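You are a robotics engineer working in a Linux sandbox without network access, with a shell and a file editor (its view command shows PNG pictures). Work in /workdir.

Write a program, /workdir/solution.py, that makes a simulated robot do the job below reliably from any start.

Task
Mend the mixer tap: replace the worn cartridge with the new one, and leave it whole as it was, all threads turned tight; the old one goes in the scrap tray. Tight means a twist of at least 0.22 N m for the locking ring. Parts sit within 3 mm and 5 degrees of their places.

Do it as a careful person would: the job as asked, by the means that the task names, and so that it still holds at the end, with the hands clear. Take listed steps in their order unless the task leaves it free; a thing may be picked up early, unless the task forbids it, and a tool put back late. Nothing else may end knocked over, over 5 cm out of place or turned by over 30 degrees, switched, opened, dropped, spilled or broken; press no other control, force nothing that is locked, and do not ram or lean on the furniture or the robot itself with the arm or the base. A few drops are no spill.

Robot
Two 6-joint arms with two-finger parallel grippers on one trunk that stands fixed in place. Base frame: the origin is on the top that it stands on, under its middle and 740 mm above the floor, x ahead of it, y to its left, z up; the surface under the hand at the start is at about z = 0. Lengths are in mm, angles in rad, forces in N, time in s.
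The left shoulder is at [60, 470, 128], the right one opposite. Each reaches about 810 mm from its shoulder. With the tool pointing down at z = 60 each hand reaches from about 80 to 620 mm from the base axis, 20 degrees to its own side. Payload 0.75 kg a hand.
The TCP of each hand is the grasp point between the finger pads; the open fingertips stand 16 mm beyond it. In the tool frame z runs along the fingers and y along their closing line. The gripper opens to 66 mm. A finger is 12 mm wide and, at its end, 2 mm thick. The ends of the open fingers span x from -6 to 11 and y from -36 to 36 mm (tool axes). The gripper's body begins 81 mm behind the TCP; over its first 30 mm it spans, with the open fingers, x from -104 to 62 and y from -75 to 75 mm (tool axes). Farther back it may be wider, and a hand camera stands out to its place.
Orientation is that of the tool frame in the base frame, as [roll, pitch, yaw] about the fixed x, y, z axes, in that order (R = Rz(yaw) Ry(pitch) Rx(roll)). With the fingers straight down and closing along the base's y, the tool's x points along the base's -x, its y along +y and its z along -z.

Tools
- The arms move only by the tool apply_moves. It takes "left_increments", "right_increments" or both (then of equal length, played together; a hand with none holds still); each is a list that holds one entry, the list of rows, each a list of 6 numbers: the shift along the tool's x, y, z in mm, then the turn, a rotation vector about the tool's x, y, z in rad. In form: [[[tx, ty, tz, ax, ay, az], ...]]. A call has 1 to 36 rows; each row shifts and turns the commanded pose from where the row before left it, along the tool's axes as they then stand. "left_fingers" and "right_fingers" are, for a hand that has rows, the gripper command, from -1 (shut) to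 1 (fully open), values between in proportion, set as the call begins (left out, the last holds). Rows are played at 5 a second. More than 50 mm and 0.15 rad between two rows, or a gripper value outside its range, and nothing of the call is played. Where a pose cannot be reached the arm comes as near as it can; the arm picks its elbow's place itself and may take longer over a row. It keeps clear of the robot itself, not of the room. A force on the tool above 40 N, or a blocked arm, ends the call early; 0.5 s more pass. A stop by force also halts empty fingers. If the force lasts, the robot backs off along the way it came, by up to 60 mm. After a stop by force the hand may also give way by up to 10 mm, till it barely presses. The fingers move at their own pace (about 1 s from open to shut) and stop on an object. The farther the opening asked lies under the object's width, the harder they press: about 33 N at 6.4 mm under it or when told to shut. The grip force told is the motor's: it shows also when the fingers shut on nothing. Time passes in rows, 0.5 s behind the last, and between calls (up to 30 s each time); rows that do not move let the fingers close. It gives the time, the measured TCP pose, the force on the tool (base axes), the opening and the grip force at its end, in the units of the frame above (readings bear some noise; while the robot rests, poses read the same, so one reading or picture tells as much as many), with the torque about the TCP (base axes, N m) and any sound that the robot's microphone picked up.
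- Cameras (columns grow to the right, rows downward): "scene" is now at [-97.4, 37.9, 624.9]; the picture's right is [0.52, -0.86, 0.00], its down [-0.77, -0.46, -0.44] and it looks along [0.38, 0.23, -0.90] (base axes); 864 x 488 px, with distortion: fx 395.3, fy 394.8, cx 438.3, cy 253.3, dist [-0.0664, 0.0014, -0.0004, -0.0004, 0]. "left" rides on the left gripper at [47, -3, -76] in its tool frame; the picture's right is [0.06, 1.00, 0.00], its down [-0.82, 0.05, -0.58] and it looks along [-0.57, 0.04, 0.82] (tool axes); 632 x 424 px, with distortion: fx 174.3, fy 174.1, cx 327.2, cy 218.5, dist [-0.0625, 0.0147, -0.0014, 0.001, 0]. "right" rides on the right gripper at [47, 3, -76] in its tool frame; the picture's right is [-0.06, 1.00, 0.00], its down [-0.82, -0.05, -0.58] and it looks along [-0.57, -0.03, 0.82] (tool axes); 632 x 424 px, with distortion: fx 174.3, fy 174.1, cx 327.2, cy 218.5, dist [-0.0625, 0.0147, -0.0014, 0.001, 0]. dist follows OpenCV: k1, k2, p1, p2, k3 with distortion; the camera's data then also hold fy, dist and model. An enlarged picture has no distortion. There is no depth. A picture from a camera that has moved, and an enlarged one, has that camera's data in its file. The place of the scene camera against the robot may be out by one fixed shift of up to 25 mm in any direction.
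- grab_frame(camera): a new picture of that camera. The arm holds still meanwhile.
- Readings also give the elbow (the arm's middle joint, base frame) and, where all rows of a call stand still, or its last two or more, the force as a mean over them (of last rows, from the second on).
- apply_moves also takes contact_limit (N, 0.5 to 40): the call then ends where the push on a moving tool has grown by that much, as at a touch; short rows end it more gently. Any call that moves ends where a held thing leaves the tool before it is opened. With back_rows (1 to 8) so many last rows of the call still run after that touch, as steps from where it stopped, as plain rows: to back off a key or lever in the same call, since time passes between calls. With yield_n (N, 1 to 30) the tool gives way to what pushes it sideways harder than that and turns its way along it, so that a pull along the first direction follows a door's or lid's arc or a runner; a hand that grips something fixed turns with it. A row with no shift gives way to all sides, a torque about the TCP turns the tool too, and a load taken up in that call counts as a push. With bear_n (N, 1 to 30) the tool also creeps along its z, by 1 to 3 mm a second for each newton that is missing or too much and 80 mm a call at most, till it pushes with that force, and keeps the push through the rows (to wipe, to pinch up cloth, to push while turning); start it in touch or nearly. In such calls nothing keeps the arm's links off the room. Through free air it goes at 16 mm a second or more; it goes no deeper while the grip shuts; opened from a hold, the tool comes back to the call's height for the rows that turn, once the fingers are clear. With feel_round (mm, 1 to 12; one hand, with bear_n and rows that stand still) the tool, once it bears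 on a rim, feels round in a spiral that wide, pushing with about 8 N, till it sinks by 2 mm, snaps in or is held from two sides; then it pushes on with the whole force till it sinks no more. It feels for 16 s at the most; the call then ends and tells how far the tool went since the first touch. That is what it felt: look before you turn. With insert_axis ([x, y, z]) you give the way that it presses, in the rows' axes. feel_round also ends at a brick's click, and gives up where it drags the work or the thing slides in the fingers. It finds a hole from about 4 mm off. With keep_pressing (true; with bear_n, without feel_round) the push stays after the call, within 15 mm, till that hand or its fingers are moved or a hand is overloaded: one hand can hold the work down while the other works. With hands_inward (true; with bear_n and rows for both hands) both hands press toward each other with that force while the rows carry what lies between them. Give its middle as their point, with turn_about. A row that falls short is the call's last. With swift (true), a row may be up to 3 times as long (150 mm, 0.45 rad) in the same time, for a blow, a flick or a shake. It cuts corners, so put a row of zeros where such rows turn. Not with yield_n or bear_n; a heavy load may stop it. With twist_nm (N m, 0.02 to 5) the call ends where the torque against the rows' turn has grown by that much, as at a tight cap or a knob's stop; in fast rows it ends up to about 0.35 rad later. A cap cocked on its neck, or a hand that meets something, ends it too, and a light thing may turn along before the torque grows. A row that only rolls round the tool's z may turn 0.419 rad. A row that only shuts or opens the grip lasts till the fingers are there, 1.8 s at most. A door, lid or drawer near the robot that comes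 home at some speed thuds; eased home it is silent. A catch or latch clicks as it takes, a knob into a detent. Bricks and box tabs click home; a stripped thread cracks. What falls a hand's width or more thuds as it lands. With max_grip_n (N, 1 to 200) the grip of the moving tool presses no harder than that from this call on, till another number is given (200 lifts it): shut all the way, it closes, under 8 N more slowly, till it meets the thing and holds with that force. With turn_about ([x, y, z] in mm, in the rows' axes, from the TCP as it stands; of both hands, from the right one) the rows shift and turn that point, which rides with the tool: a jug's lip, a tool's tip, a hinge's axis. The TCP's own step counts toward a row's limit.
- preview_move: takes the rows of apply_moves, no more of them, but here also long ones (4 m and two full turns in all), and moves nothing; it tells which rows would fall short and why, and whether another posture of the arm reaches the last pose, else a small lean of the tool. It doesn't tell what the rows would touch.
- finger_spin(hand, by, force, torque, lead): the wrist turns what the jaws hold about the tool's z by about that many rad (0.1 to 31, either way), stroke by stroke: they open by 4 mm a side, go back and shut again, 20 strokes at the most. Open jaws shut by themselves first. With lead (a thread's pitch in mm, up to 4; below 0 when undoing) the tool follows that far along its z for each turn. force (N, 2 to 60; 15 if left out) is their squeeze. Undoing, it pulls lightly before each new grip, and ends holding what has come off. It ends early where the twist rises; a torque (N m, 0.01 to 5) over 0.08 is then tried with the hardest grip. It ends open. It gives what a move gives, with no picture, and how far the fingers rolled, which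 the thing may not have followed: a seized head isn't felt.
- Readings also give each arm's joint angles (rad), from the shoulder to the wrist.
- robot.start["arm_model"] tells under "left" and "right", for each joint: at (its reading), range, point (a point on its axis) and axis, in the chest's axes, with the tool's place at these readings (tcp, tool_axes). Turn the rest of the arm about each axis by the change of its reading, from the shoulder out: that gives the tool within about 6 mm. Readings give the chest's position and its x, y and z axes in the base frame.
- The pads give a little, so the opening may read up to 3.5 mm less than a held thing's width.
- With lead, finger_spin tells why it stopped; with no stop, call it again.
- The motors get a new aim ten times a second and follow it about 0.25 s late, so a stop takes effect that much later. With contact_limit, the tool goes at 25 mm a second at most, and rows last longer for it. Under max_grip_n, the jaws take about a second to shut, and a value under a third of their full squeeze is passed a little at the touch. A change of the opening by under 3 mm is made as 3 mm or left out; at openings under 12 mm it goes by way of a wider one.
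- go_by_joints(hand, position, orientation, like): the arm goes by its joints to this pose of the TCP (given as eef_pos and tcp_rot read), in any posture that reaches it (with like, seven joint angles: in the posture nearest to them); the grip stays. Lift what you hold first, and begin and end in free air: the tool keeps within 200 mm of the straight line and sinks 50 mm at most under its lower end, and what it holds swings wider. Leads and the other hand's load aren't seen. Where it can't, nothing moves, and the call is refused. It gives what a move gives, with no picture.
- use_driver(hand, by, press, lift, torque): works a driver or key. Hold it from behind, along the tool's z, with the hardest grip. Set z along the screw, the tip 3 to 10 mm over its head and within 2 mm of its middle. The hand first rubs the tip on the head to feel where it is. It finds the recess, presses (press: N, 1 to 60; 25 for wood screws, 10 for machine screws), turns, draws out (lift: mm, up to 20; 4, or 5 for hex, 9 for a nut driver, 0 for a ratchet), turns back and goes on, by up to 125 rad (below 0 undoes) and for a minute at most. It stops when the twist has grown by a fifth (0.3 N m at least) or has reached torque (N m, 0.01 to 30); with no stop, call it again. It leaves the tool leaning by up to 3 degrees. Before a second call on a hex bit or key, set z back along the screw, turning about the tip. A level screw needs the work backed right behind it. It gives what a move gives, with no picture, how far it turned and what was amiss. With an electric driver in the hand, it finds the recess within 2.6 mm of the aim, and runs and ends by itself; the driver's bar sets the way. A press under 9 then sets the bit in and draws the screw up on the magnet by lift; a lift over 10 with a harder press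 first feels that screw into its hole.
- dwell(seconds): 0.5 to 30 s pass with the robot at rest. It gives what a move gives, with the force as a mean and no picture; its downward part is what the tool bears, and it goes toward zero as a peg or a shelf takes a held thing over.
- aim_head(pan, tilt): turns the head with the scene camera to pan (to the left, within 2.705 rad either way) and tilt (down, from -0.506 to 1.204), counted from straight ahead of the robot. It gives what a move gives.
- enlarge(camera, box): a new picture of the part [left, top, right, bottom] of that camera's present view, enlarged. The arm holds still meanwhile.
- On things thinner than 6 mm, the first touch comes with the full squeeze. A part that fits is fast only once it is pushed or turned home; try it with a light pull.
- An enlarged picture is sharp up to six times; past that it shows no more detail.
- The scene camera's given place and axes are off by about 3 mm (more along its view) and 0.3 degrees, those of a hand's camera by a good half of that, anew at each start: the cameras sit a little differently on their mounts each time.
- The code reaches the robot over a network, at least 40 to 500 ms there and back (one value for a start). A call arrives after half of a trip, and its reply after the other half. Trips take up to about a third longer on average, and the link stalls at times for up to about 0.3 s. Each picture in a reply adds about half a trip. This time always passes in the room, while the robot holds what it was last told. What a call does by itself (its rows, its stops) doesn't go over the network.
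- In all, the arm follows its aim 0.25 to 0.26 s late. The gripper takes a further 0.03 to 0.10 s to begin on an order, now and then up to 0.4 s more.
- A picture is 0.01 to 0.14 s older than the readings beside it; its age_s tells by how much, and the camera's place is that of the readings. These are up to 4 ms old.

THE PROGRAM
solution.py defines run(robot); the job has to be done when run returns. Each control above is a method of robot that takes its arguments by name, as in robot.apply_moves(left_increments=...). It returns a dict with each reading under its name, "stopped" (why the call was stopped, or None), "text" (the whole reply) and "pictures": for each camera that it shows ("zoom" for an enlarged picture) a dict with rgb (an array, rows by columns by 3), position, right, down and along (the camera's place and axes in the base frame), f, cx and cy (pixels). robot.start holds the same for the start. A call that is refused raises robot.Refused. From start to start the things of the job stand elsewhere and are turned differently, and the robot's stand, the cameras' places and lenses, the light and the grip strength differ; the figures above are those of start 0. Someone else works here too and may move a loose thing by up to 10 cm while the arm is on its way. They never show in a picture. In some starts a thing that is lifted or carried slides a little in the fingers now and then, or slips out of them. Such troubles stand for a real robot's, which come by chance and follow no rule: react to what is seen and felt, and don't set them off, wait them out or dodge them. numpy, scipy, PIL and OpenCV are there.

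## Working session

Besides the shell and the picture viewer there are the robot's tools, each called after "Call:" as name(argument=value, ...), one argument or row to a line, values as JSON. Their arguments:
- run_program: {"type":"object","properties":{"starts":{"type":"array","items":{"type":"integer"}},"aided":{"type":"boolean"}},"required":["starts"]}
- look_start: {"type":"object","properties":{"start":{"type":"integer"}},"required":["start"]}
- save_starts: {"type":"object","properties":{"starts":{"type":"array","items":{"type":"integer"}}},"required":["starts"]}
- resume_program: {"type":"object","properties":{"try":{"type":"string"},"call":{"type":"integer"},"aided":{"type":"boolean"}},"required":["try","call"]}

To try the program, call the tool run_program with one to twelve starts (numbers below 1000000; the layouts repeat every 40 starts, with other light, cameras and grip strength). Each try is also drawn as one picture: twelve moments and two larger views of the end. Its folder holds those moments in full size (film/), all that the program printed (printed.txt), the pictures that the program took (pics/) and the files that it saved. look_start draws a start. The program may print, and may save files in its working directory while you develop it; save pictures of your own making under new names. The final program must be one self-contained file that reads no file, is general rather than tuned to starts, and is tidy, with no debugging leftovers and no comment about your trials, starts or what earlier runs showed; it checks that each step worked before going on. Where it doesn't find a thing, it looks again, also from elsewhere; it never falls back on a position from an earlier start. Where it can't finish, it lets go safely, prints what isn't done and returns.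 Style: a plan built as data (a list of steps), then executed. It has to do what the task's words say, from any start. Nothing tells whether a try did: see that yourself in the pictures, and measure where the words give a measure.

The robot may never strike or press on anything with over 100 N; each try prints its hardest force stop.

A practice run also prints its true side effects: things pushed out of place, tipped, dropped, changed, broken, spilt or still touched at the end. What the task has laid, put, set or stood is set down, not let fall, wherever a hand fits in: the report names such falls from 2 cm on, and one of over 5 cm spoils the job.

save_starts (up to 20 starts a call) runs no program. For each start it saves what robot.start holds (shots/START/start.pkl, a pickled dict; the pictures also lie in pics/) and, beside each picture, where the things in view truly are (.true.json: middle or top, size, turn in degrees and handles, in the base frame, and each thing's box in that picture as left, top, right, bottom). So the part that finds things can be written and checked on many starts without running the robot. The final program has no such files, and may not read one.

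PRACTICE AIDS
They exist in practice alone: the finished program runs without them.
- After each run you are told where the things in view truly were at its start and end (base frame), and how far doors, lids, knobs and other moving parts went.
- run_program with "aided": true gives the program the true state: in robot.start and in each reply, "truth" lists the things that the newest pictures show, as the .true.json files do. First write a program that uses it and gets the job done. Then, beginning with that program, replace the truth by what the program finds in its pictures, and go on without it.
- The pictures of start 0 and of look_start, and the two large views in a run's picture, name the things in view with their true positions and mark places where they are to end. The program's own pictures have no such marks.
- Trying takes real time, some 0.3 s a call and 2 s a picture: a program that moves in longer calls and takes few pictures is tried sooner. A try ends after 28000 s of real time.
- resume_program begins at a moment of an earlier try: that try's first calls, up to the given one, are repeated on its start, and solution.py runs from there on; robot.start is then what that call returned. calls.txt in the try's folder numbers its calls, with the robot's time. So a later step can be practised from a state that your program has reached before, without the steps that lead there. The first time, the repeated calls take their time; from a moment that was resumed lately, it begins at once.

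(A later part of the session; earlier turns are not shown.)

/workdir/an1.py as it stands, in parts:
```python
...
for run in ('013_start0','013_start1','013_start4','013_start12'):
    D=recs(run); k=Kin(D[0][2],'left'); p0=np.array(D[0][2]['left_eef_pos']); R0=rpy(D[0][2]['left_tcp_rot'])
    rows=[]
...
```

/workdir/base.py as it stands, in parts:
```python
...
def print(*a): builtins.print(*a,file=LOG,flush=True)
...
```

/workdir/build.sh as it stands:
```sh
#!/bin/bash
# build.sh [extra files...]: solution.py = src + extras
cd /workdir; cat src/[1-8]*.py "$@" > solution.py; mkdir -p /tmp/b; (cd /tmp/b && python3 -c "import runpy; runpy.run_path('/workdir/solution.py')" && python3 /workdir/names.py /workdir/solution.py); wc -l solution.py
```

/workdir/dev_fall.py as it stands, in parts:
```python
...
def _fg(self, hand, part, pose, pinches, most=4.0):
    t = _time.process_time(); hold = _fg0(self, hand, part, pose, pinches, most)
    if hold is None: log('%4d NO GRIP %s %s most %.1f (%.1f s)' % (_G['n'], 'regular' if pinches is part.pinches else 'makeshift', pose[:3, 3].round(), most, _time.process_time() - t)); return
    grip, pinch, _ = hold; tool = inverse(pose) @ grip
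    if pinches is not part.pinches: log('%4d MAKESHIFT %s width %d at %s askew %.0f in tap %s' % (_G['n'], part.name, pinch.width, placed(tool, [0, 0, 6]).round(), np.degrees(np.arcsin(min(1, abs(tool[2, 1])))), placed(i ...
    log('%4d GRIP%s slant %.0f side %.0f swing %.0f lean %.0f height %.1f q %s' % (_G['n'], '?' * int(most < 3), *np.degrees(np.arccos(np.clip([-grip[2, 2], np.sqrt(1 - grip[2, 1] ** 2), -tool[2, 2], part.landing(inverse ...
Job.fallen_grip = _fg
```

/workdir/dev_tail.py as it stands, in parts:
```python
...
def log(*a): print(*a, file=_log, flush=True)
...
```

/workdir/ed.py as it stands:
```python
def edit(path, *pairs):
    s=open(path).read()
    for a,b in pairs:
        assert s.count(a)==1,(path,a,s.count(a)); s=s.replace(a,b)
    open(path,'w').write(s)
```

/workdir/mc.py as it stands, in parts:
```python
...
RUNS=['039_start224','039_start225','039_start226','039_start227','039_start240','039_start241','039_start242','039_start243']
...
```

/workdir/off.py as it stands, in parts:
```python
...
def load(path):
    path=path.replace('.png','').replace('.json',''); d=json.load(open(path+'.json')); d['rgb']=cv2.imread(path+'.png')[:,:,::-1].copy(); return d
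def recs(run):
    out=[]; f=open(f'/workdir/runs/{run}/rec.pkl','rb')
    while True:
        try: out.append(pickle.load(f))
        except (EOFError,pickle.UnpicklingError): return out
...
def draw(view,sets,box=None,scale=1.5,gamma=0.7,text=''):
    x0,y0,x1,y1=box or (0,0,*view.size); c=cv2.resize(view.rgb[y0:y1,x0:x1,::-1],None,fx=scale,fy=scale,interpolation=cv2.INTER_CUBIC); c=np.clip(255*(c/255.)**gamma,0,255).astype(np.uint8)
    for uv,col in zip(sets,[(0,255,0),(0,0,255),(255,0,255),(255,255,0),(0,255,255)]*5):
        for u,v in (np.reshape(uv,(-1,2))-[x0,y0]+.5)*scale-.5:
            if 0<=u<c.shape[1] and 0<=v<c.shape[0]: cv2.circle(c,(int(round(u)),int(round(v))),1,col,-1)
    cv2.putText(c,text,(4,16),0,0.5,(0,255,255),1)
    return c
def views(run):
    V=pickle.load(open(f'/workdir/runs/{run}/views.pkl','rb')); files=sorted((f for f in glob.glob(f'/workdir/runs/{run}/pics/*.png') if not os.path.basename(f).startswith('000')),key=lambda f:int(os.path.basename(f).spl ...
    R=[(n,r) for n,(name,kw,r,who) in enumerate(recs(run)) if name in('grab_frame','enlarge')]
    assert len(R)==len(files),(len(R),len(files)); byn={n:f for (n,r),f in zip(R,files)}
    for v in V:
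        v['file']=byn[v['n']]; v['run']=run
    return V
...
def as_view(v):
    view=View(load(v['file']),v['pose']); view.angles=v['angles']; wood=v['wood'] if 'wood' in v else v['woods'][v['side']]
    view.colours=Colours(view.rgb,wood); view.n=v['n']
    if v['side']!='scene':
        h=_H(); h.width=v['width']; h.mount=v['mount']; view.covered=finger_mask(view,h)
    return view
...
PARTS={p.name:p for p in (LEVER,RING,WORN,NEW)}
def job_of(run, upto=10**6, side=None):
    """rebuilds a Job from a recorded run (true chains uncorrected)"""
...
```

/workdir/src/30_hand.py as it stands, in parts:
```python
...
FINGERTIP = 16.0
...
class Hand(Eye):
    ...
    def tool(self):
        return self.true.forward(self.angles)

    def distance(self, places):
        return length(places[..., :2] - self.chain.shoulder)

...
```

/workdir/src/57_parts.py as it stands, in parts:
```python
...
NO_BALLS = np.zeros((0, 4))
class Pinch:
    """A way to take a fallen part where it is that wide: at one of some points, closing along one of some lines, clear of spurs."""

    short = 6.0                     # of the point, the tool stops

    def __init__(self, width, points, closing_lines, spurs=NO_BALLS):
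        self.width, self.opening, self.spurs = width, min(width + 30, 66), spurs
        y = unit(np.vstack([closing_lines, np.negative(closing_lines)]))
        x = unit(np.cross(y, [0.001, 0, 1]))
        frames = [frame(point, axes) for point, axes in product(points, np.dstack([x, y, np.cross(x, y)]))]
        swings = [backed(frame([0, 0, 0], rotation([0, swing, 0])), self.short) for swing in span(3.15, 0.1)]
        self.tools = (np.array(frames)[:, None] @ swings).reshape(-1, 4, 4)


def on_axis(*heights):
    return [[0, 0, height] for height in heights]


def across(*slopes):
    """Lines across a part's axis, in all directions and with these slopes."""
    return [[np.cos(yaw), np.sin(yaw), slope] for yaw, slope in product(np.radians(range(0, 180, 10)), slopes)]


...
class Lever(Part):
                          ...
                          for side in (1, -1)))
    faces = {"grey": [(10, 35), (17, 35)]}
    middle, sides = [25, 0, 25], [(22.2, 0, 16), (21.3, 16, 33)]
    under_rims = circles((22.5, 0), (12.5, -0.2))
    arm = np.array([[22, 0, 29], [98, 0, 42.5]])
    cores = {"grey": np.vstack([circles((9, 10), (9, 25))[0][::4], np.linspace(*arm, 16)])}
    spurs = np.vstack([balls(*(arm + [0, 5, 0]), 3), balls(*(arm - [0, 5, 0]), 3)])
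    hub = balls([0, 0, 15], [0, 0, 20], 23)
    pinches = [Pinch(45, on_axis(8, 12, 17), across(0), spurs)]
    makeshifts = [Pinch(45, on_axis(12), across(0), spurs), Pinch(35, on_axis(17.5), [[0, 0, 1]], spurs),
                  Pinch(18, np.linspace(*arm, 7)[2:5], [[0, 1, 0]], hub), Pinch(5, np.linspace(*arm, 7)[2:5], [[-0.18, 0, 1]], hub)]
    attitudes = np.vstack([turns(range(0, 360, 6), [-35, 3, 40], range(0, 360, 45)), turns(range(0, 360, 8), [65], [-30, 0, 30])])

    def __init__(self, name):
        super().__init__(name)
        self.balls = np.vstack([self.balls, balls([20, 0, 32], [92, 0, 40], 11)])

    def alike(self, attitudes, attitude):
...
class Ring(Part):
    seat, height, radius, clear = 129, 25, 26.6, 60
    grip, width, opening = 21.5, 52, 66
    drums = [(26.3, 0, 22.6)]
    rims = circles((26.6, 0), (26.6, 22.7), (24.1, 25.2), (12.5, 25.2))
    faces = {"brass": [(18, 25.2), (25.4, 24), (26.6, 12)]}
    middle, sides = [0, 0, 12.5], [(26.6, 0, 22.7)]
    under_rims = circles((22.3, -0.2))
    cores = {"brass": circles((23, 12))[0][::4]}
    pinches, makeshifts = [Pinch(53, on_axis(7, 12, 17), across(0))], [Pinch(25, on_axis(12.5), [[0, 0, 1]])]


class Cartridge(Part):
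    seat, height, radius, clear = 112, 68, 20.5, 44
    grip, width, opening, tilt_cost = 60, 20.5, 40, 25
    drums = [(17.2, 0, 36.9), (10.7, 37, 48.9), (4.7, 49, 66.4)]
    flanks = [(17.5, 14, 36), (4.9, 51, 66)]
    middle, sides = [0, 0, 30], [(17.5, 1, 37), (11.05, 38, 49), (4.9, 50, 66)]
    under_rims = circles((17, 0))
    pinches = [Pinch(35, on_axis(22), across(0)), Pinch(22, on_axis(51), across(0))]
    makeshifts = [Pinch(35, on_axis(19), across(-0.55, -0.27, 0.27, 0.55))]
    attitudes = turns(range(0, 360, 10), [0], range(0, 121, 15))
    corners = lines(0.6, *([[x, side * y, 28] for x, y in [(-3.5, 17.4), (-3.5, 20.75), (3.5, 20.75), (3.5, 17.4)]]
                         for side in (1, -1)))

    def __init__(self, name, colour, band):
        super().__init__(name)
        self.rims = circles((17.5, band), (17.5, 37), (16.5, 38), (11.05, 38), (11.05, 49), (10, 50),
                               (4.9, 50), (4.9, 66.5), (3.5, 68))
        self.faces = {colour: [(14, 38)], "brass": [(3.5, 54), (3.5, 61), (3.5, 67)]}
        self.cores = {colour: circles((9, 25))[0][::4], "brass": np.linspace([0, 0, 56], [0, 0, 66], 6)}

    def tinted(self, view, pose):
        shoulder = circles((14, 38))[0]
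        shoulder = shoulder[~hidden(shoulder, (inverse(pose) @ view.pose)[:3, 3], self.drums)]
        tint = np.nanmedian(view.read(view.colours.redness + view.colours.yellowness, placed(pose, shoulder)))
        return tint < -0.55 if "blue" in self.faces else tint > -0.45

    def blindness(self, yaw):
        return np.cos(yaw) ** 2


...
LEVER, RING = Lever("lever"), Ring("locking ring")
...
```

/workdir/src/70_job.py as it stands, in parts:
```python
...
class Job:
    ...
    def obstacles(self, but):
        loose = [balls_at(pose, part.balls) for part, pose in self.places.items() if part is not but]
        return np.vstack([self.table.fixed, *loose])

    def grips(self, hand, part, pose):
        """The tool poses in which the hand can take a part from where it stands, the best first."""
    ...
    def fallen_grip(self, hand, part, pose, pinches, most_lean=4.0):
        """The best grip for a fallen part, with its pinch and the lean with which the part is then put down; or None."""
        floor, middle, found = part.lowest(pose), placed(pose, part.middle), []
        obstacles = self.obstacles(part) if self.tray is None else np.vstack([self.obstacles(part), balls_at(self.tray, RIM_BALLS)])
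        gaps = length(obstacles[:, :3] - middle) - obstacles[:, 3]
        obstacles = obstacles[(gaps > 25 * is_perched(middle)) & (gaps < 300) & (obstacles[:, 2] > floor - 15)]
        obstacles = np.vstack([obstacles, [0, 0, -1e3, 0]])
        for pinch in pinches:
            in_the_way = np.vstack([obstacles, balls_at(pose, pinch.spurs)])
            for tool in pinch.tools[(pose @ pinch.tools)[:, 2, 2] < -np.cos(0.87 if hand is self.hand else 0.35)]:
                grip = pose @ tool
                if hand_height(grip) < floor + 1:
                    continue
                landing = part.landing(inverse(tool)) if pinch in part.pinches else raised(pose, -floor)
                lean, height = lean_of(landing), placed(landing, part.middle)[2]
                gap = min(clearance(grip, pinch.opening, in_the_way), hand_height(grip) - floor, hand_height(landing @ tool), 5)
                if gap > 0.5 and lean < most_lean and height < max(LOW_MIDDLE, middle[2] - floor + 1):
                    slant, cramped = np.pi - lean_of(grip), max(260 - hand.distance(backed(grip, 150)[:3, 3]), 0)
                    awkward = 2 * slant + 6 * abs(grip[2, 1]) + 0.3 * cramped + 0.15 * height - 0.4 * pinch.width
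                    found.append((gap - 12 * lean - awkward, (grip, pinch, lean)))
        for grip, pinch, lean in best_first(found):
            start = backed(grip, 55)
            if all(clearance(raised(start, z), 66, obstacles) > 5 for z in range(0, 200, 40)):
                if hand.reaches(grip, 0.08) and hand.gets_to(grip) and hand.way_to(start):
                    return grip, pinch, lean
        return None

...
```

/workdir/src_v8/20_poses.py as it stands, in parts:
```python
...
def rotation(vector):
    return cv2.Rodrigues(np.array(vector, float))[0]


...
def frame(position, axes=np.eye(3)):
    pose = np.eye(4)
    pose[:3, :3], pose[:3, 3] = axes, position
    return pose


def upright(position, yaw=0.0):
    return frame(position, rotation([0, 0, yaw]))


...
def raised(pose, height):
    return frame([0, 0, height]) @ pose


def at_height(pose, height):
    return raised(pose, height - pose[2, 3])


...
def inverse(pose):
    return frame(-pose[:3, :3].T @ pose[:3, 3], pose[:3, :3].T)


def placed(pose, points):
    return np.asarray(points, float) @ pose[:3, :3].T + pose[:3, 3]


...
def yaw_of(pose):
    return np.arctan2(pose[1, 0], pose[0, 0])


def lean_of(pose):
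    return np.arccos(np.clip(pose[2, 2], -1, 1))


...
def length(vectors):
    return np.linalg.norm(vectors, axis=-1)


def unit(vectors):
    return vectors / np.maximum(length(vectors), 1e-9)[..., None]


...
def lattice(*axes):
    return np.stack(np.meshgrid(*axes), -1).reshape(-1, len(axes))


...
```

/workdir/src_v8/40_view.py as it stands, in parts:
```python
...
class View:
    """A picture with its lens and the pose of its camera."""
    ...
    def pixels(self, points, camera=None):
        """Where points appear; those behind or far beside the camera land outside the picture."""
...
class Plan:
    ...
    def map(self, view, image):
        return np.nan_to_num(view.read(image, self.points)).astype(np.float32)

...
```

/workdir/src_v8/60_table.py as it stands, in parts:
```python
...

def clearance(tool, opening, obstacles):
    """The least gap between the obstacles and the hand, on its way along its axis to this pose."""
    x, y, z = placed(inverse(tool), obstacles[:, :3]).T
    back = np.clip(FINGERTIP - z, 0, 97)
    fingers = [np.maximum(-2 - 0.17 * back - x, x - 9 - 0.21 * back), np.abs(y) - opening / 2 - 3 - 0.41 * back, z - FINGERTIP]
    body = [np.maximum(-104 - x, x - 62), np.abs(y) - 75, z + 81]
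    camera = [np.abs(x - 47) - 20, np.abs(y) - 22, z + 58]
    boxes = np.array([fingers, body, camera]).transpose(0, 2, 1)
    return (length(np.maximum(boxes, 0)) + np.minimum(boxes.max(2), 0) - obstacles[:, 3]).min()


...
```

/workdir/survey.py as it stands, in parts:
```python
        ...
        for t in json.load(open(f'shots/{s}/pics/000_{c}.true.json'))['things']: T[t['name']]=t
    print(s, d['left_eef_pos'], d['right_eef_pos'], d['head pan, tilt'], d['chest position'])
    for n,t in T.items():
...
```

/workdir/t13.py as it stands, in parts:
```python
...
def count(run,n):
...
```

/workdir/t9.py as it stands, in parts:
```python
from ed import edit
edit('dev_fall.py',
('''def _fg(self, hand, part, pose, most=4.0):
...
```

```bash
cd /workdir; cp -r src src_v9; grep -n "BLOCK\b.*=\|BLOCK_TOP.*=" src/*.py | head -3; nproc; cat > t14.py <<'E'
"""the true sightings of fallen parts in all runs, as a test set"""
from mc import *
out=[]
for d in sorted(glob.glob('runs/0[2-4]*_start*')):
    run=os.path.basename(d)
    if not os.path.exists(d+'/matches.pkl'): continue
    try: M=[m for m in pickle.load(open(d+'/matches.pkl','rb')) if m['kind']=='fallen']
    except Exception as e: continue
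    drops=[int(l.split()[0]) for l in open(d+'/log.txt') if 'TROUBLE' in l and 'slipped out' in l]
    for a,b in zip(drops,drops[1:]+[10**6]):
        for m in M:
            if a<m['n']<b and m['pose'] is not None and m.get('tilt') is not None:
                part=PARTS[m['part']]; c=placed(m['pose'],[38,0,22.5] if part is LEVER else [0,0,part.height/2])
                if length(c-m['true'])<14 and abs(np.degrees(lean_of(m['pose']))-m['tilt'])<20:
                    out.append((run,m['n'],m['part'],m['pose'])); break
print(len(out),collections.Counter(o[2] for o in out) if (collections:=__import__('collections')) else 0, sorted({o[0][:3] for o in out}))
pickle.dump(out,open('real.pkl','wb'))
E
python3 t14.py
```

```text
src/50_models.py:3:BLOCK = np.array([84.1, 74.1])      # half sizes of the stone block, along and across the spout
src/50_models.py:4:BLOCK_TOP = 40.0
src/60_table.py:41:        near_tap = np.all(np.abs(placed(inverse(tap), self.plan.points)[..., :2]) < BLOCK + 30, axis=2)
2
80 Counter({'lever': 55, 'locking ring': 10, 'new cartridge': 9, 'worn cartridge': 6}) ['027', '031', '032', '033', '040', '041', '042', '043', '044']
```

```bash
cd /workdir; cat > mc6.py <<'E'
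from mc import *
import collections
def verdict(job,part,pose):
    for h in (job.hand,job.hand.other):
        if h.distance(pose[:3,3])>=590: continue
        if pose[2,2]>0.97 and next(job.grips(h,part,at_height(upright(pose[:3,3],yaw_of(pose)),pose[2,3])),None) is not None: return 'straight'
        g=job.fallen_grip(h,part,pose,part.pinches) or job.fallen_grip(h,part,pose,part.makeshifts)
        if g: return ('pinch%d/%d' if g[1] in part.pinches else 'make%d/%d')%(g[1].width,g[1].opening)
    return 'none'
def real(item):
    run,n,name,pose=item
    try: job=job_of(run,n)
    except Exception as e: return (run,n,name,'error',0,0,0)
    t=time.time(); v=verdict(job,PARTS[name],pose)
    return run,n,name,v,placed(inverse(job.tap),pose[:3,3]).round(),round(np.degrees(lean_of(pose))),round(time.time()-t,1)
def synthetic(run):
    job=job_of(run,40); job.places={}
    return [(o[1],o[2],verdict(job,PARTS[o[1]],o[6])) for o in pickle.load(open('mc.pkl','rb')) if o[0]==run]
if __name__=='__main__':
    with mp.Pool(2) as p:
        R=p.map(real,pickle.load(open('real.pkl','rb')),1); S=sum(p.map(synthetic,RUNS,1),[])
    print(collections.Counter(r[3] for r in R), max(r[6] for r in R))
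    for r in R:
        if r[3]=='none' or r[3].startswith('make'): print(r)
    for key in sorted({s[:2] for s in S}): print(key,sorted(collections.Counter(s[2] for s in S if s[:2]==key).items()))
    print('none',sum(s[2]=='none' for s in S),len(S))
E
time python3 mc6.py
```

```text
Counter({'pinch45/66': 37, 'straight': 17, 'none': 9, 'pinch35/65': 8, 'pinch53/66': 5, 'make18/48': 2, 'make5/35': 1, 'make35/65': 1}) 1.8
('032_start138', 122, 'lever', 'none', array([152.,  14.,  41.]), 149, 0.5)
('040_start245', 86, 'lever', 'make18/48', array([136., -37.,   1.]), 5, 0.4)
('040_start247', 316, 'locking ring', 'none', array([136., -57.,  -3.]), 1, 0.3)
('042_start246', 268, 'lever', 'make5/35', array([132.,  56.,  22.]), 93, 0.2)
('043_start259', 101, 'lever', 'none', array([ 39., 124.,  25.]), 94, 0.2)
('043_start259', 832, 'lever', 'none', array([169., -15.,  39.]), 173, 0.6)
('043_start263', 404, 'lever', 'none', array([ 27., 110.,  36.]), 61, 0.4)
('043_start264', 83, 'lever', 'make18/48', array([138.,  53.,  -2.]), 6, 0.4)
('043_start265', 690, 'lever', 'none', array([ -32., -103.,   -1.]), 0, 0.4)
('043_start266', 418, 'lever', 'none', array([-23.,  83.,  19.]), 91, 0.2)
('044_start286', 252, 'worn cartridge', 'none', array([-11., -96.,  19.]), 87, 0.2)
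('044_start295', 470, 'new cartridge', 'make35/65', array([191.,  44.,  19.]), 89, 0.7)
('044_start298', 224, 'locking ring', 'none', array([189., -87.,  23.]), 178, 0.3)
('lever', 'foot') [('make18/48', 15), ('none', 7), ('pinch45/66', 30), ('straight', 30)]
('lever', 'side') [('make35/65', 5), ('make5/35', 6), ('none', 9), ('pinch45/66', 47)]
('lever', 'top') [('make45/66', 1), ('none', 10), ('pinch45/66', 73)]
('locking ring', 'foot') [('none', 22), ('pinch53/66', 12), ('straight', 71)]
('locking ring', 'side') [('make25/55', 12), ('none', 18), ('pinch53/66', 77)]
('locking ring', 'top') [('none', 20), ('pinch53/66', 67)]
('worn cartridge', 'side') [('make35/65', 16), ('none', 31), ('pinch22/52', 14), ('pinch35/65', 47)]
none 117 640
real	3m19.602s
user	6m27.446s
sys	0m1.316s
```

```bash
cd /workdir; ls runs/043_start266/film runs/043_start265/film; python3 - <<'E'
import cv2, numpy as np, glob
f=lambda r,k:cv2.imread(sorted(glob.glob(f'runs/{r}/film/*.png'))[k])
ims=[f('043_start266',1),f('043_start266',8),f('043_start265',8),f('043_start263',5)]
g=lambda a:np.clip(255*(a/255.)**0.5,0,255).astype(np.uint8)
cv2.imwrite('v/a.png',g(np.vstack([np.hstack(ims[:2]),np.hstack(ims[2:])])))
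E
```

```text
runs/043_start265/film:
00_0s.png
01_183s.png
02_363s.png
03_593s.png
04_688s.png
05_792s.png
06_923s.png
07_1206s.png
08_1278s.png
09_1377s.png
10_1536s.png
11_1694s.png

runs/043_start266/film:
00_0s.png
01_72s.png
02_193s.png
03_386s.png
04_502s.png
05_638s.png
06_733s.png
07_915s.png
08_980s.png
09_1122s.png
10_1313s.png
11_1504s.png
```

View /workdir/v/a.png

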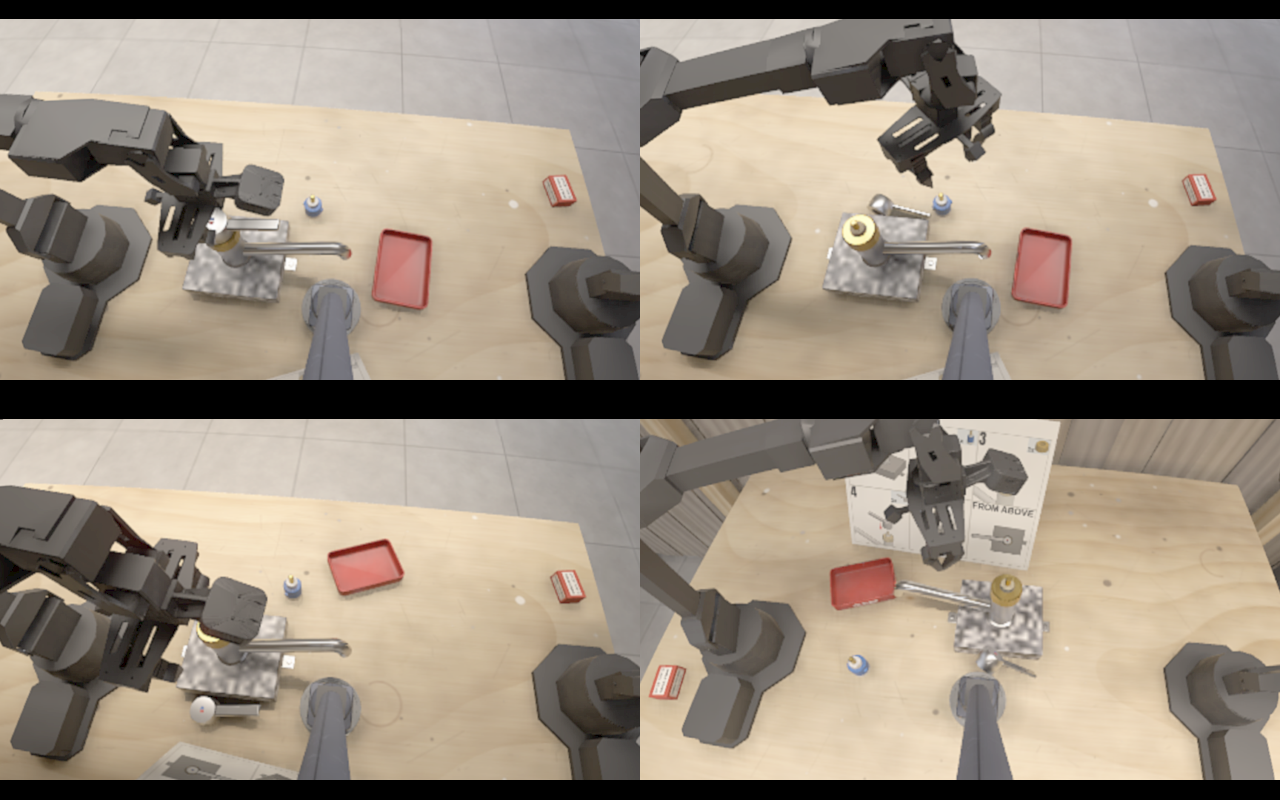

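```bash
cd /workdir; cat > t15.py <<'E'
from mc import *
def box(lo,hi):
    c=np.array(list(product(*zip(lo,hi))),float); E=[(a,b) for a in range(8) for b in range(a) if bin(a^b).count('1')==1]
    return np.vstack([np.linspace(c[a],c[b],int(length(c[a]-c[b])/3)+2) for a,b in E])
found=[]
for run in sorted(os.path.basename(d) for d in glob.glob('runs/04[34]_*')):
    R=recs(run); V=[v for v in views(run) if v['side']=='scene' and v['n']>45]
    for v in V:
        r=next(R[k][2] for k in range(v['n'],0,-1) if 'left_eef_pos' in R[k][2])
        roll,pitch,yaw=r['left_tcp_rot']; tool=frame(r['left_eef_pos'],rotation([0,0,yaw])@rotation([0,pitch,0])@rotation([roll,0,0]))
        if length(tool[:3,3]-[300,440,326])<80: continue
        d=json.load(open(v['file'].replace('.png','.json'))); d['rgb']=np.zeros((488,864,3)); view=View(d,v['pose'])
        uv=view.pixels(placed(tool,[0,0,-100]))
        if 90<uv[0]<770 and 90<uv[1]<400:
            ray=inverse(tool)@view.pose; found.append((run,v,tool,unit(ray[:3,3]-[0,0,-100]),length(ray[:3,3])))
print(len(found)); pickle.dump(found,open('hands.pkl','wb'))
for f in found: print(f[0],f[1]['n'],f[3],round(f[4]))
E
python3 t15.py | tail -150 | awk 'NR%2==0'
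```

```text
043_start257 70 [ 0.14 -0.63 -0.76] 500
043_start257 134 [ 0.75  0.19 -0.63] 594
043_start257 281 [ 0.09  0.06 -0.99] 577
043_start257 530 [ 0.79  0.1  -0.61] 568
043_start257 657 [ 0.62 -0.52 -0.59] 660
043_start257 731 [-0.88  0.03 -0.48] 589
043_start259 211 [ 0.32  0.42 -0.85] 575
043_start259 284 [ 0.83  0.06 -0.55] 570
043_start259 372 [-0.33 -0.09 -0.94] 488
043_start259 511 [ 0.25 -0.08 -0.97] 548
043_start259 905 [-0.82 -0.55 -0.17] 636
043_start261 72 [-0.1  -0.74 -0.67] 506
043_start262 127 [-0.06  0.61 -0.79] 625
043_start262 131 [ 0.02  0.54 -0.84] 602
043_start262 351 [ 0.94 -0.12 -0.33] 591
043_start262 583 [ 0.36 -0.48 -0.8 ] 616
043_start262 746 [ 0.95 -0.   -0.3 ] 590
043_start262 902 [ 0.35  0.3  -0.89] 613
043_start262 1145 [ 0.96  0.01 -0.27] 594
043_start262 1417 [ 0.31 -0.29 -0.91] 631
043_start262 1489 [-0.64 -0.61 -0.47] 637
043_start262 1626 [ 0.58 -0.19 -0.8 ] 608
043_start262 1922 [ 0.96 -0.03 -0.27] 589
043_start263 62 [-0.09 -0.72 -0.69] 513
043_start263 159 [ 0.4  -0.02 -0.91] 602
043_start263 302 [-0.31 -0.1  -0.94] 816
043_start264 109 [ 0.53  0.69 -0.5 ] 625
043_start264 409 [ 0.27  0.43 -0.86] 565
043_start264 484 [ 0.86 -0.29 -0.43] 551
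043_start264 567 [ 0.75  0.66 -0.06] 861
043_start265 54 [-0.38 -0.52 -0.77] 484
043_start265 132 [-1.    0.05 -0.02] 810
043_start265 207 [ 0.11  0.14 -0.98] 679
043_start265 345 [ 0.39 -0.26 -0.88] 612
043_start265 415 [ 0.94  0.16 -0.29] 715
043_start265 552 [ 0.75  0.59 -0.3 ] 733
043_start266 58 [-0.46 -0.4  -0.79] 483
043_start266 115 [-0.34  0.58 -0.74] 637
043_start266 239 [ 0.82 -0.52 -0.24] 695
043_start266 318 [ 0.56  0.64 -0.52] 705
044_start280 142 [ 0.14  0.52 -0.84] 568
044_start280 227 [ 0.52  0.27 -0.81] 623
044_start280 406 [ 0.3  -0.52 -0.8 ] 668
044_start280 482 [-0.43  0.64 -0.64] 612
044_start280 486 [-0.43  0.55 -0.71] 602
044_start289 65 [ 0.09 -0.63 -0.77] 491
044_start289 285 [-0.42  0.76 -0.49] 854
044_start289 364 [ 0.13 -0.27 -0.95] 570
044_start289 545 [ 0.23  0.66 -0.72] 513
044_start292 55 [-0.32 -0.56 -0.77] 483
044_start295 52 [-0.31 -0.53 -0.79] 482
044_start295 120 [ 0.51  0.33 -0.79] 482
044_start295 202 [-0.31 -0.53 -0.79] 479
044_start295 259 [ 0.91  0.29 -0.28] 500
044_start295 359 [-0.56 -0.53 -0.63] 750
044_start295 496 [ 0.89 -0.32 -0.31] 616
044_start295 569 [-0.19  0.64 -0.75] 792
044_start301 99 [ 0.06 -0.67 -0.74] 494
```

```bash
cd /workdir; cat > t16.py <<'E'
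from mc import *
def box(lo,hi):
    c=np.array(list(product(*zip(lo,hi))),float); E=[(a,b) for a in range(8) for b in range(a) if bin(a^b).count('1')==1]
    return np.vstack([np.linspace(c[a],c[b],int(length(c[a]-c[b])/2.5)+2) for a,b in E])
F=pickle.load(open('hands.pkl','rb')); ims=[]
B=[box([-32,-75,-125],[32,75,-81]),box([-104,-28,-150],[-32,28,-81]),box([27,-22,-100],[67,22,-58])]
for want in ([1,0,-.3],[-1,0,-.3],[0,1,-.5],[0,-1,-.6],[0,0,-1],[.5,.1,-.85],[-.4,0,-.9],[.7,.7,-.3],[-.6,-.6,-.4]):
    f=max(F,key=lambda f:f[3]@unit(np.array(want,float))-f[4]/3000); F=[g for g in F if g is not f]
    view=as_view(f[1]); tool=f[2]; c=view.pixels(placed(tool,[0,0,-90])).astype(int); x0,y0=np.clip(c-[100,85],0,view.size-[200,170])
    ims.append(draw(view,[view.pixels(placed(tool,b)) for b in B],(x0,y0,x0+200,y0+170),2.7,0.5,str(f[3])))
cv2.imwrite('v/a.png',np.vstack([np.hstack(ims[k:k+3]) for k in (0,3,6)]))
E
python3 t16.py
```

```text
(no output)
```

View /workdir/v/a.png

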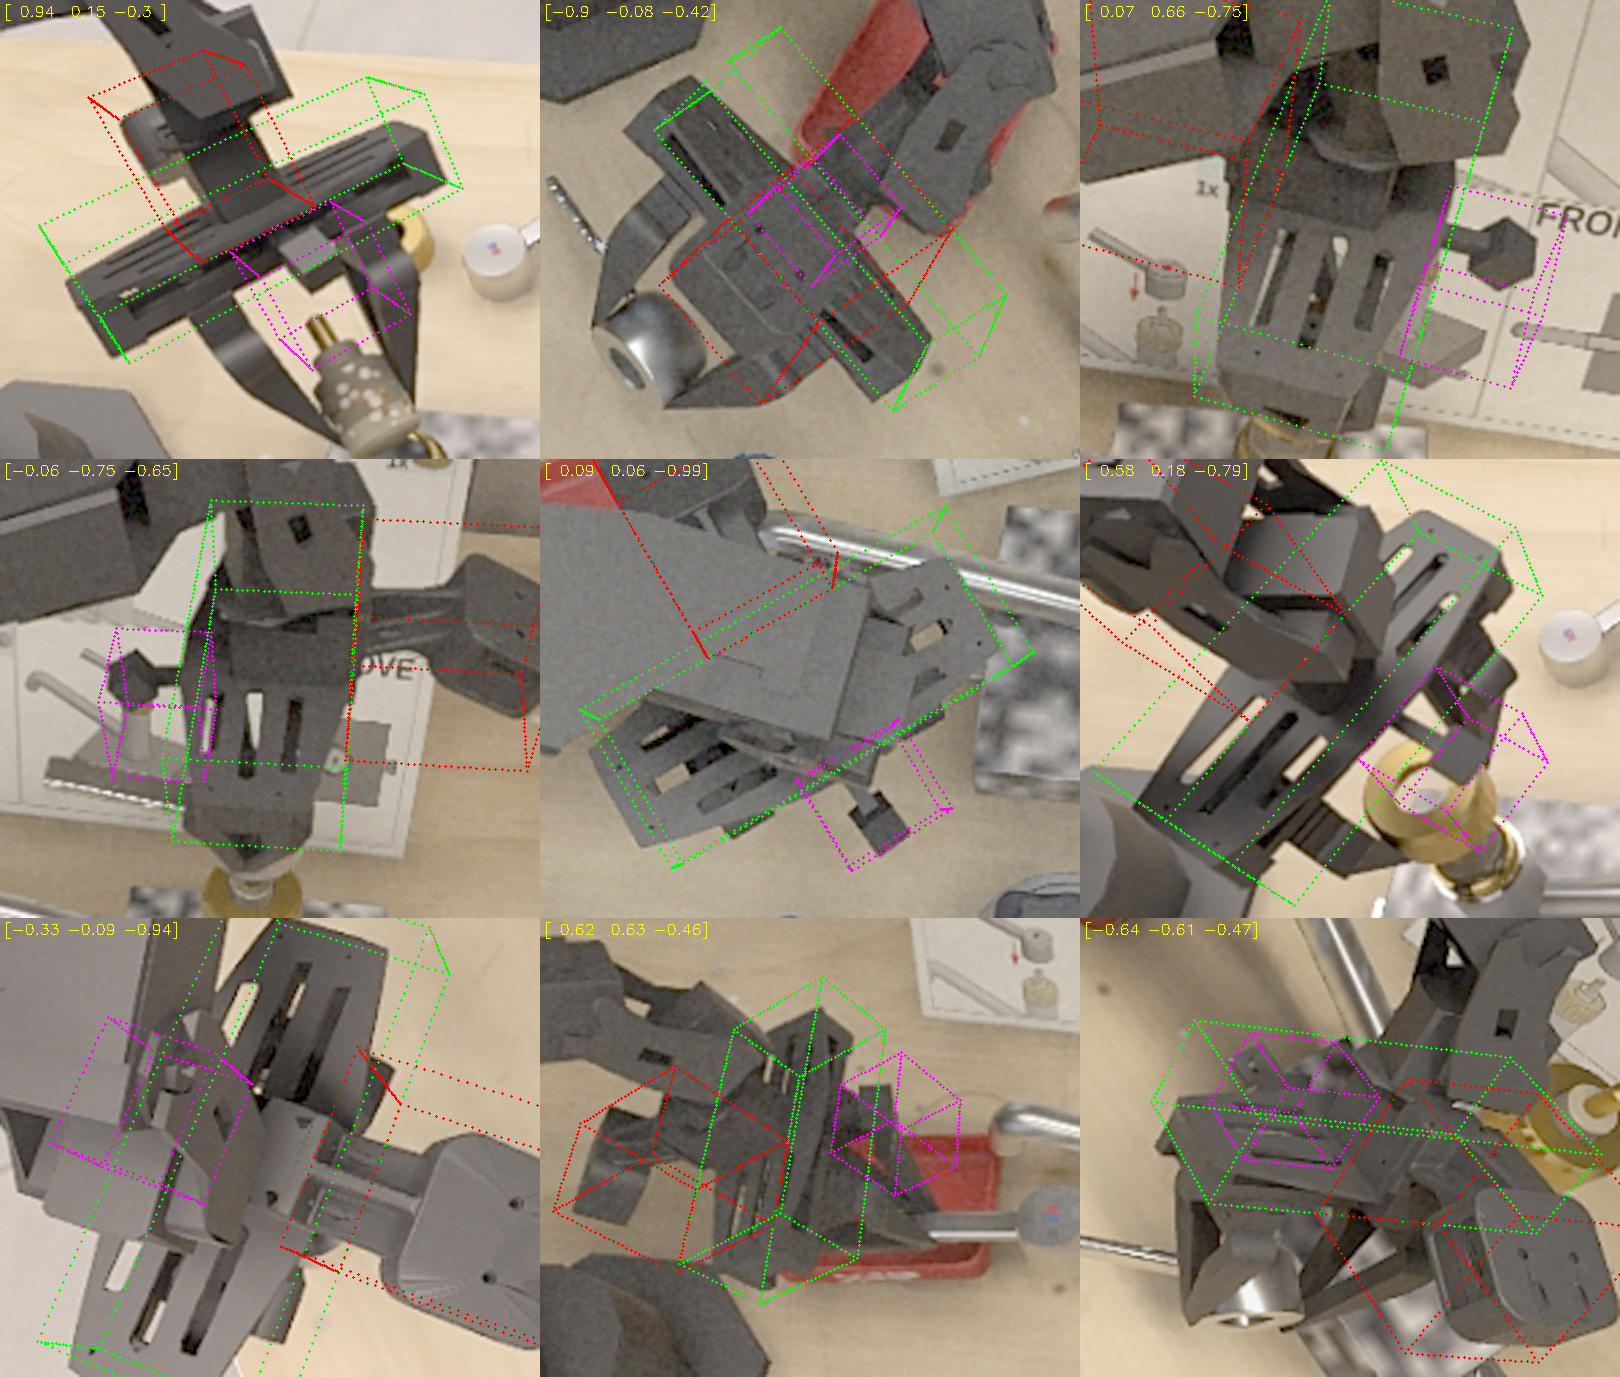

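```bash
cd /workdir; python3 - <<'E'
from ed import edit
edit('src/60_table.py',
('''

def clearance(tool, opening, obstacles):''','''# The hand's body as boxes in the tool frame, which reach back without end: least x, most x, half width, foremost z.
ROOMY = [(-104, 62, 75, -81), (27, 67, 22, -58)]
SNUG = [(-35, 35, 75, -81), (-104, 0, 30, -81), (27, 67, 22, -58)]


def clearance(tool, opening, obstacles, body=ROOMY):'''),
('''    body = [np.maximum(-104 - x, x - 62), np.abs(y) - 75, z + 81]
    camera = [np.abs(x - 47) - 20, np.abs(y) - 22, z + 58]
    boxes = np.array([fingers, body, camera]).transpose(0, 2, 1)
''','''    boxes = [[np.maximum(least - x, x - most), np.abs(y) - half, z - front] for least, most, half, front in body]
    boxes = np.array([fingers, *boxes]).transpose(0, 2, 1)
'''))
edit('src/70_job.py',
('clearance(grip, pinch.opening, in_the_way)','clearance(grip, pinch.opening, in_the_way, SNUG)'),
('clearance(raised(start, z), 66, obstacles) > 5','clearance(raised(start, z), 66, obstacles, SNUG) > 5'))
E
sed -n 1,32p src/60_table.py; time python3 mc6.py
```

```text
# ---------------------------------------------------------------- keeping clear

TAP_BALLS = np.vstack([balls([0, 0, 60], [0, 0, 165], 26), balls([0, 0, 75], [192, 0, 124], 12),
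                       balls([192, 0, 124], [192, 0, 102], 11)]
                      + [balls([-65, y, 20], [65, y, 20], 26) for y in range(-55, 56, 22)])
POST_BALLS = np.vstack([balls([0, 0, 0], [0, 0, 35], 45), balls([0, 0, 40], [-160, 0, 560], 30)])
TRAY = np.array([70.0, 50.0])       # half sizes
TRAY_FLOOR, TRAY_RIM = 4.0, 24.0
RIM_BALLS = np.vstack([balls([*TRAY * [x, y], 15], [*TRAY * [-y, x], 15], 6) for x, y in product((1, -1), (1, -1))])
# The hand's body as boxes in the tool frame, which reach back without end: least x, most x, half width, foremost z.
ROOMY = [(-104, 62, 75, -81), (27, 67, 22, -58)]
SNUG = [(-35, 35, 75, -81), (-104, 0, 30, -81), (27, 67, 22, -58)]


def clearance(tool, opening, obstacles, body=ROOMY):
    """The least gap between the obstacles and the hand, on its way along its axis to this pose."""
    x, y, z = placed(inverse(tool), obstacles[:, :3]).T
    back = np.clip(FINGERTIP - z, 0, 97)
    fingers = [np.maximum(-2 - 0.17 * back - x, x - 9 - 0.21 * back), np.abs(y) - opening / 2 - 3 - 0.41 * back, z - FINGERTIP]
    boxes = [[np.maximum(least - x, x - most), np.abs(y) - half, z - front] for least, most, half, front in body]
    boxes = np.array([fingers, *boxes]).transpose(0, 2, 1)
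    return (length(np.maximum(boxes, 0)) + np.minimum(boxes.max(2), 0) - obstacles[:, 3]).min()


def hand_height(tool):
    """How high the lowest point of the open hand is."""
    return placed(tool, np.vstack([lattice([-2, 9], [-36, 36], [FINGERTIP]), lattice([-108, 66], [-79, 79], [-78])]))[:, 2].min()


def rod_clearance(middle, direction, radius, obstacles):
    """The least gap between the obstacles and a thing that is drawn away in this direction."""
    offsets = obstacles[:, :3] - middle
Counter({'pinch45/66': 39, 'straight': 17, 'pinch35/65': 8, 'pinch53/66': 7, 'none': 3, 'make18/48': 2, 'make5/35': 2, 'make45/66': 1, 'make35/65': 1}) 1.9
('032_start138', 122, 'lever', 'none', array([152.,  14.,  41.]), 149, 0.6)
('040_start245', 86, 'lever', 'make18/48', array([136., -37.,   1.]), 5, 0.4)
('042_start246', 268, 'lever', 'make5/35', array([132.,  56.,  22.]), 93, 0.2)
('043_start259', 101, 'lever', 'make5/35', array([ 39., 124.,  25.]), 94, 0.2)
('043_start263', 404, 'lever', 'make45/66', array([ 27., 110.,  36.]), 61, 1.6)
('043_start264', 83, 'lever', 'make18/48', array([138.,  53.,  -2.]), 6, 0.4)
('043_start265', 690, 'lever', 'none', array([ -32., -103.,   -1.]), 0, 0.4)
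('044_start286', 252, 'worn cartridge', 'none', array([-11., -96.,  19.]), 87, 0.2)
('044_start295', 470, 'new cartridge', 'make35/65', array([191.,  44.,  19.]), 89, 0.7)
('lever', 'foot') [('make18/48', 12), ('none', 7), ('pinch45/66', 33), ('straight', 30)]
('lever', 'side') [('make35/65', 5), ('make5/35', 6), ('none', 4), ('pinch45/66', 52)]
('lever', 'top') [('none', 5), ('pinch45/66', 79)]
('locking ring', 'foot') [('none', 13), ('pinch53/66', 21), ('straight', 71)]
('locking ring', 'side') [('make25/55', 14), ('none', 10), ('pinch53/66', 83)]
('locking ring', 'top') [('none', 11), ('pinch53/66', 76)]
('worn cartridge', 'side') [('make35/65', 14), ('none', 19), ('pinch22/52', 15), ('pinch35/65', 60)]
none 69 640
real	3m35.023s
user	6m47.194s
sys	0m1.077s
```

```bash
cd /workdir; python3 - <<'E'
from ed import edit
edit('src/57_parts.py',
('''    """A way to take a fallen part where it is that wide: at one of some points, closing along one of some lines, clear of spurs."""
''','''    """A way to take a fallen part where it is that wide: at one of some points, closing along one of some lines, clear of spurs.

    The fingers open by play more than the width.
    """
'''),
('''closing_lines, spurs=NO_BALLS):
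        self.width, self.opening, self.spurs = width, min(width + 30, 66), spurs''','''closing_lines, spurs=NO_BALLS, play=16):
        self.width, self.opening, self.spurs = width, min(width + play, 66), spurs'''),
('''on_axis(8, 12, 17), across(0), spurs)]''','''on_axis(8, 12, 17), across(0), spurs, play=30)]'''),
('''[Pinch(45, on_axis(12), across(0), spurs), ''','''[Pinch(45, on_axis(15), across(-0.2, 0, 0.2), spurs), '''),
('''    pinches, makeshifts = [Pinch(53, on_axis(7, 12, 17), across(0))], [Pinch(25, on_axis(12.5), [[0, 0, 1]])]
''','''    pinches = [Pinch(53, on_axis(7, 12, 17), across(0))]
    makeshifts = [Pinch(25, on_axis(12.5), [[0, 0, 1]]), Pinch(53, on_axis(12.5), across(-0.2, 0.2))]
'''),
('''[Pinch(35, on_axis(22), across(0)), Pinch(22, on_axis(51), across(0))]''','''[Pinch(35, on_axis(22), across(0), play=30), Pinch(22, on_axis(51), across(0), play=30)]'''),
('''across(-0.55, -0.27, 0.27, 0.55))]''','''across(-0.55, -0.27, 0, 0.27, 0.55)), Pinch(22, on_axis(46), across(-0.27, 0, 0.27))]'''),
)
edit('src/60_table.py',
('''def hand_height(tool):
    """How high the lowest point of the open hand is."""
    return placed(tool, np.vstack([lattice([-2, 9], [-36, 36], [FINGERTIP]), lattice([-108, 66], [-79, 79], [-78])]))[:, 2].min()
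''','''def hand_height(tool, opening):
    """How high the lowest point of the hand is."""
    return placed(tool, np.vstack([lattice([-2, 9], [-opening / 2 - 3, opening / 2 + 3], [FINGERTIP]), BODY_CORNERS]))[:, 2].min()
'''),
('''(27, 67, 22, -58)]


def clearance''','''(27, 67, 22, -58)]
BODY_CORNERS = np.vstack([lattice([-39, 39], [-79, 79], [-78]), lattice([-108, 66], [-34, 34], [-78])])


def clearance'''))
edit('src/70_job.py',
('''                if hand_height(grip) < floor + 1:
                    continue
''','''                spare = hand_height(grip, pinch.opening) - floor
                if spare < 1:
                    continue
'''),
('hand_height(grip) - floor, hand_height(landing @ tool), 5)','spare, hand_height(landing @ tool, pinch.opening), 5)'))
edit('dev_fall.py',('hand_height(grip)','hand_height(grip, pinch.opening)'))
E
time python3 mc6.py
```

```text
Counter({'pinch45/66': 39, 'straight': 17, 'pinch35/65': 8, 'pinch53/66': 7, 'make45/61': 3, 'none': 2, 'make18/34': 1, 'make5/21': 1, 'make22/38': 1, 'make35/51': 1}) 1.7
('032_start138', 122, 'lever', 'none', array([152.,  14.,  41.]), 149, 0.5)
('040_start245', 86, 'lever', 'make18/34', array([136., -37.,   1.]), 5, 0.4)
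('042_start246', 268, 'lever', 'make45/61', array([132.,  56.,  22.]), 93, 0.2)
('043_start259', 101, 'lever', 'make5/21', array([ 39., 124.,  25.]), 94, 0.2)
('043_start263', 404, 'lever', 'make45/61', array([ 27., 110.,  36.]), 61, 1.7)
('043_start264', 83, 'lever', 'make45/61', array([138.,  53.,  -2.]), 6, 0.4)
('043_start265', 690, 'lever', 'none', array([ -32., -103.,   -1.]), 0, 0.3)
('044_start286', 252, 'worn cartridge', 'make22/38', array([-11., -96.,  19.]), 87, 0.3)
('044_start295', 470, 'new cartridge', 'make35/51', array([191.,  44.,  19.]), 89, 0.7)
('lever', 'foot') [('make18/34', 12), ('make45/61', 1), ('none', 6), ('pinch45/66', 33), ('straight', 30)]
('lever', 'side') [('make35/51', 5), ('make45/61', 1), ('make5/21', 5), ('none', 4), ('pinch45/66', 52)]
('lever', 'top') [('none', 5), ('pinch45/66', 79)]
('locking ring', 'foot') [('none', 13), ('pinch53/66', 21), ('straight', 71)]
('locking ring', 'side') [('make25/41', 10), ('make53/66', 6), ('none', 8), ('pinch53/66', 83)]
('locking ring', 'top') [('none', 11), ('pinch53/66', 76)]
('worn cartridge', 'side') [('make22/38', 3), ('make35/51', 17), ('none', 13), ('pinch22/52', 14), ('pinch35/65', 61)]
none 60 640
real	3m18.927s
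user	6m18.465s
sys	0m1.255s
```

```bash
cd /workdir; python3 - <<'E'
from ed import edit
edit('dev_fall.py',("""    log('%4d GRIP%s slant""","""    if most > 3: log('%4d GRIPGAP roomy %.0f snug %.0f' % (_G['n'], *(clearance(grip, pinch.opening, self.obstacles(part), b) for b in (ROOMY, SNUG))))
    log('%4d GRIP%s slant"""))
E
./build.sh dev_tail.py dev_fall.py dev_slip.py
```

```text
2404 solution.py
```

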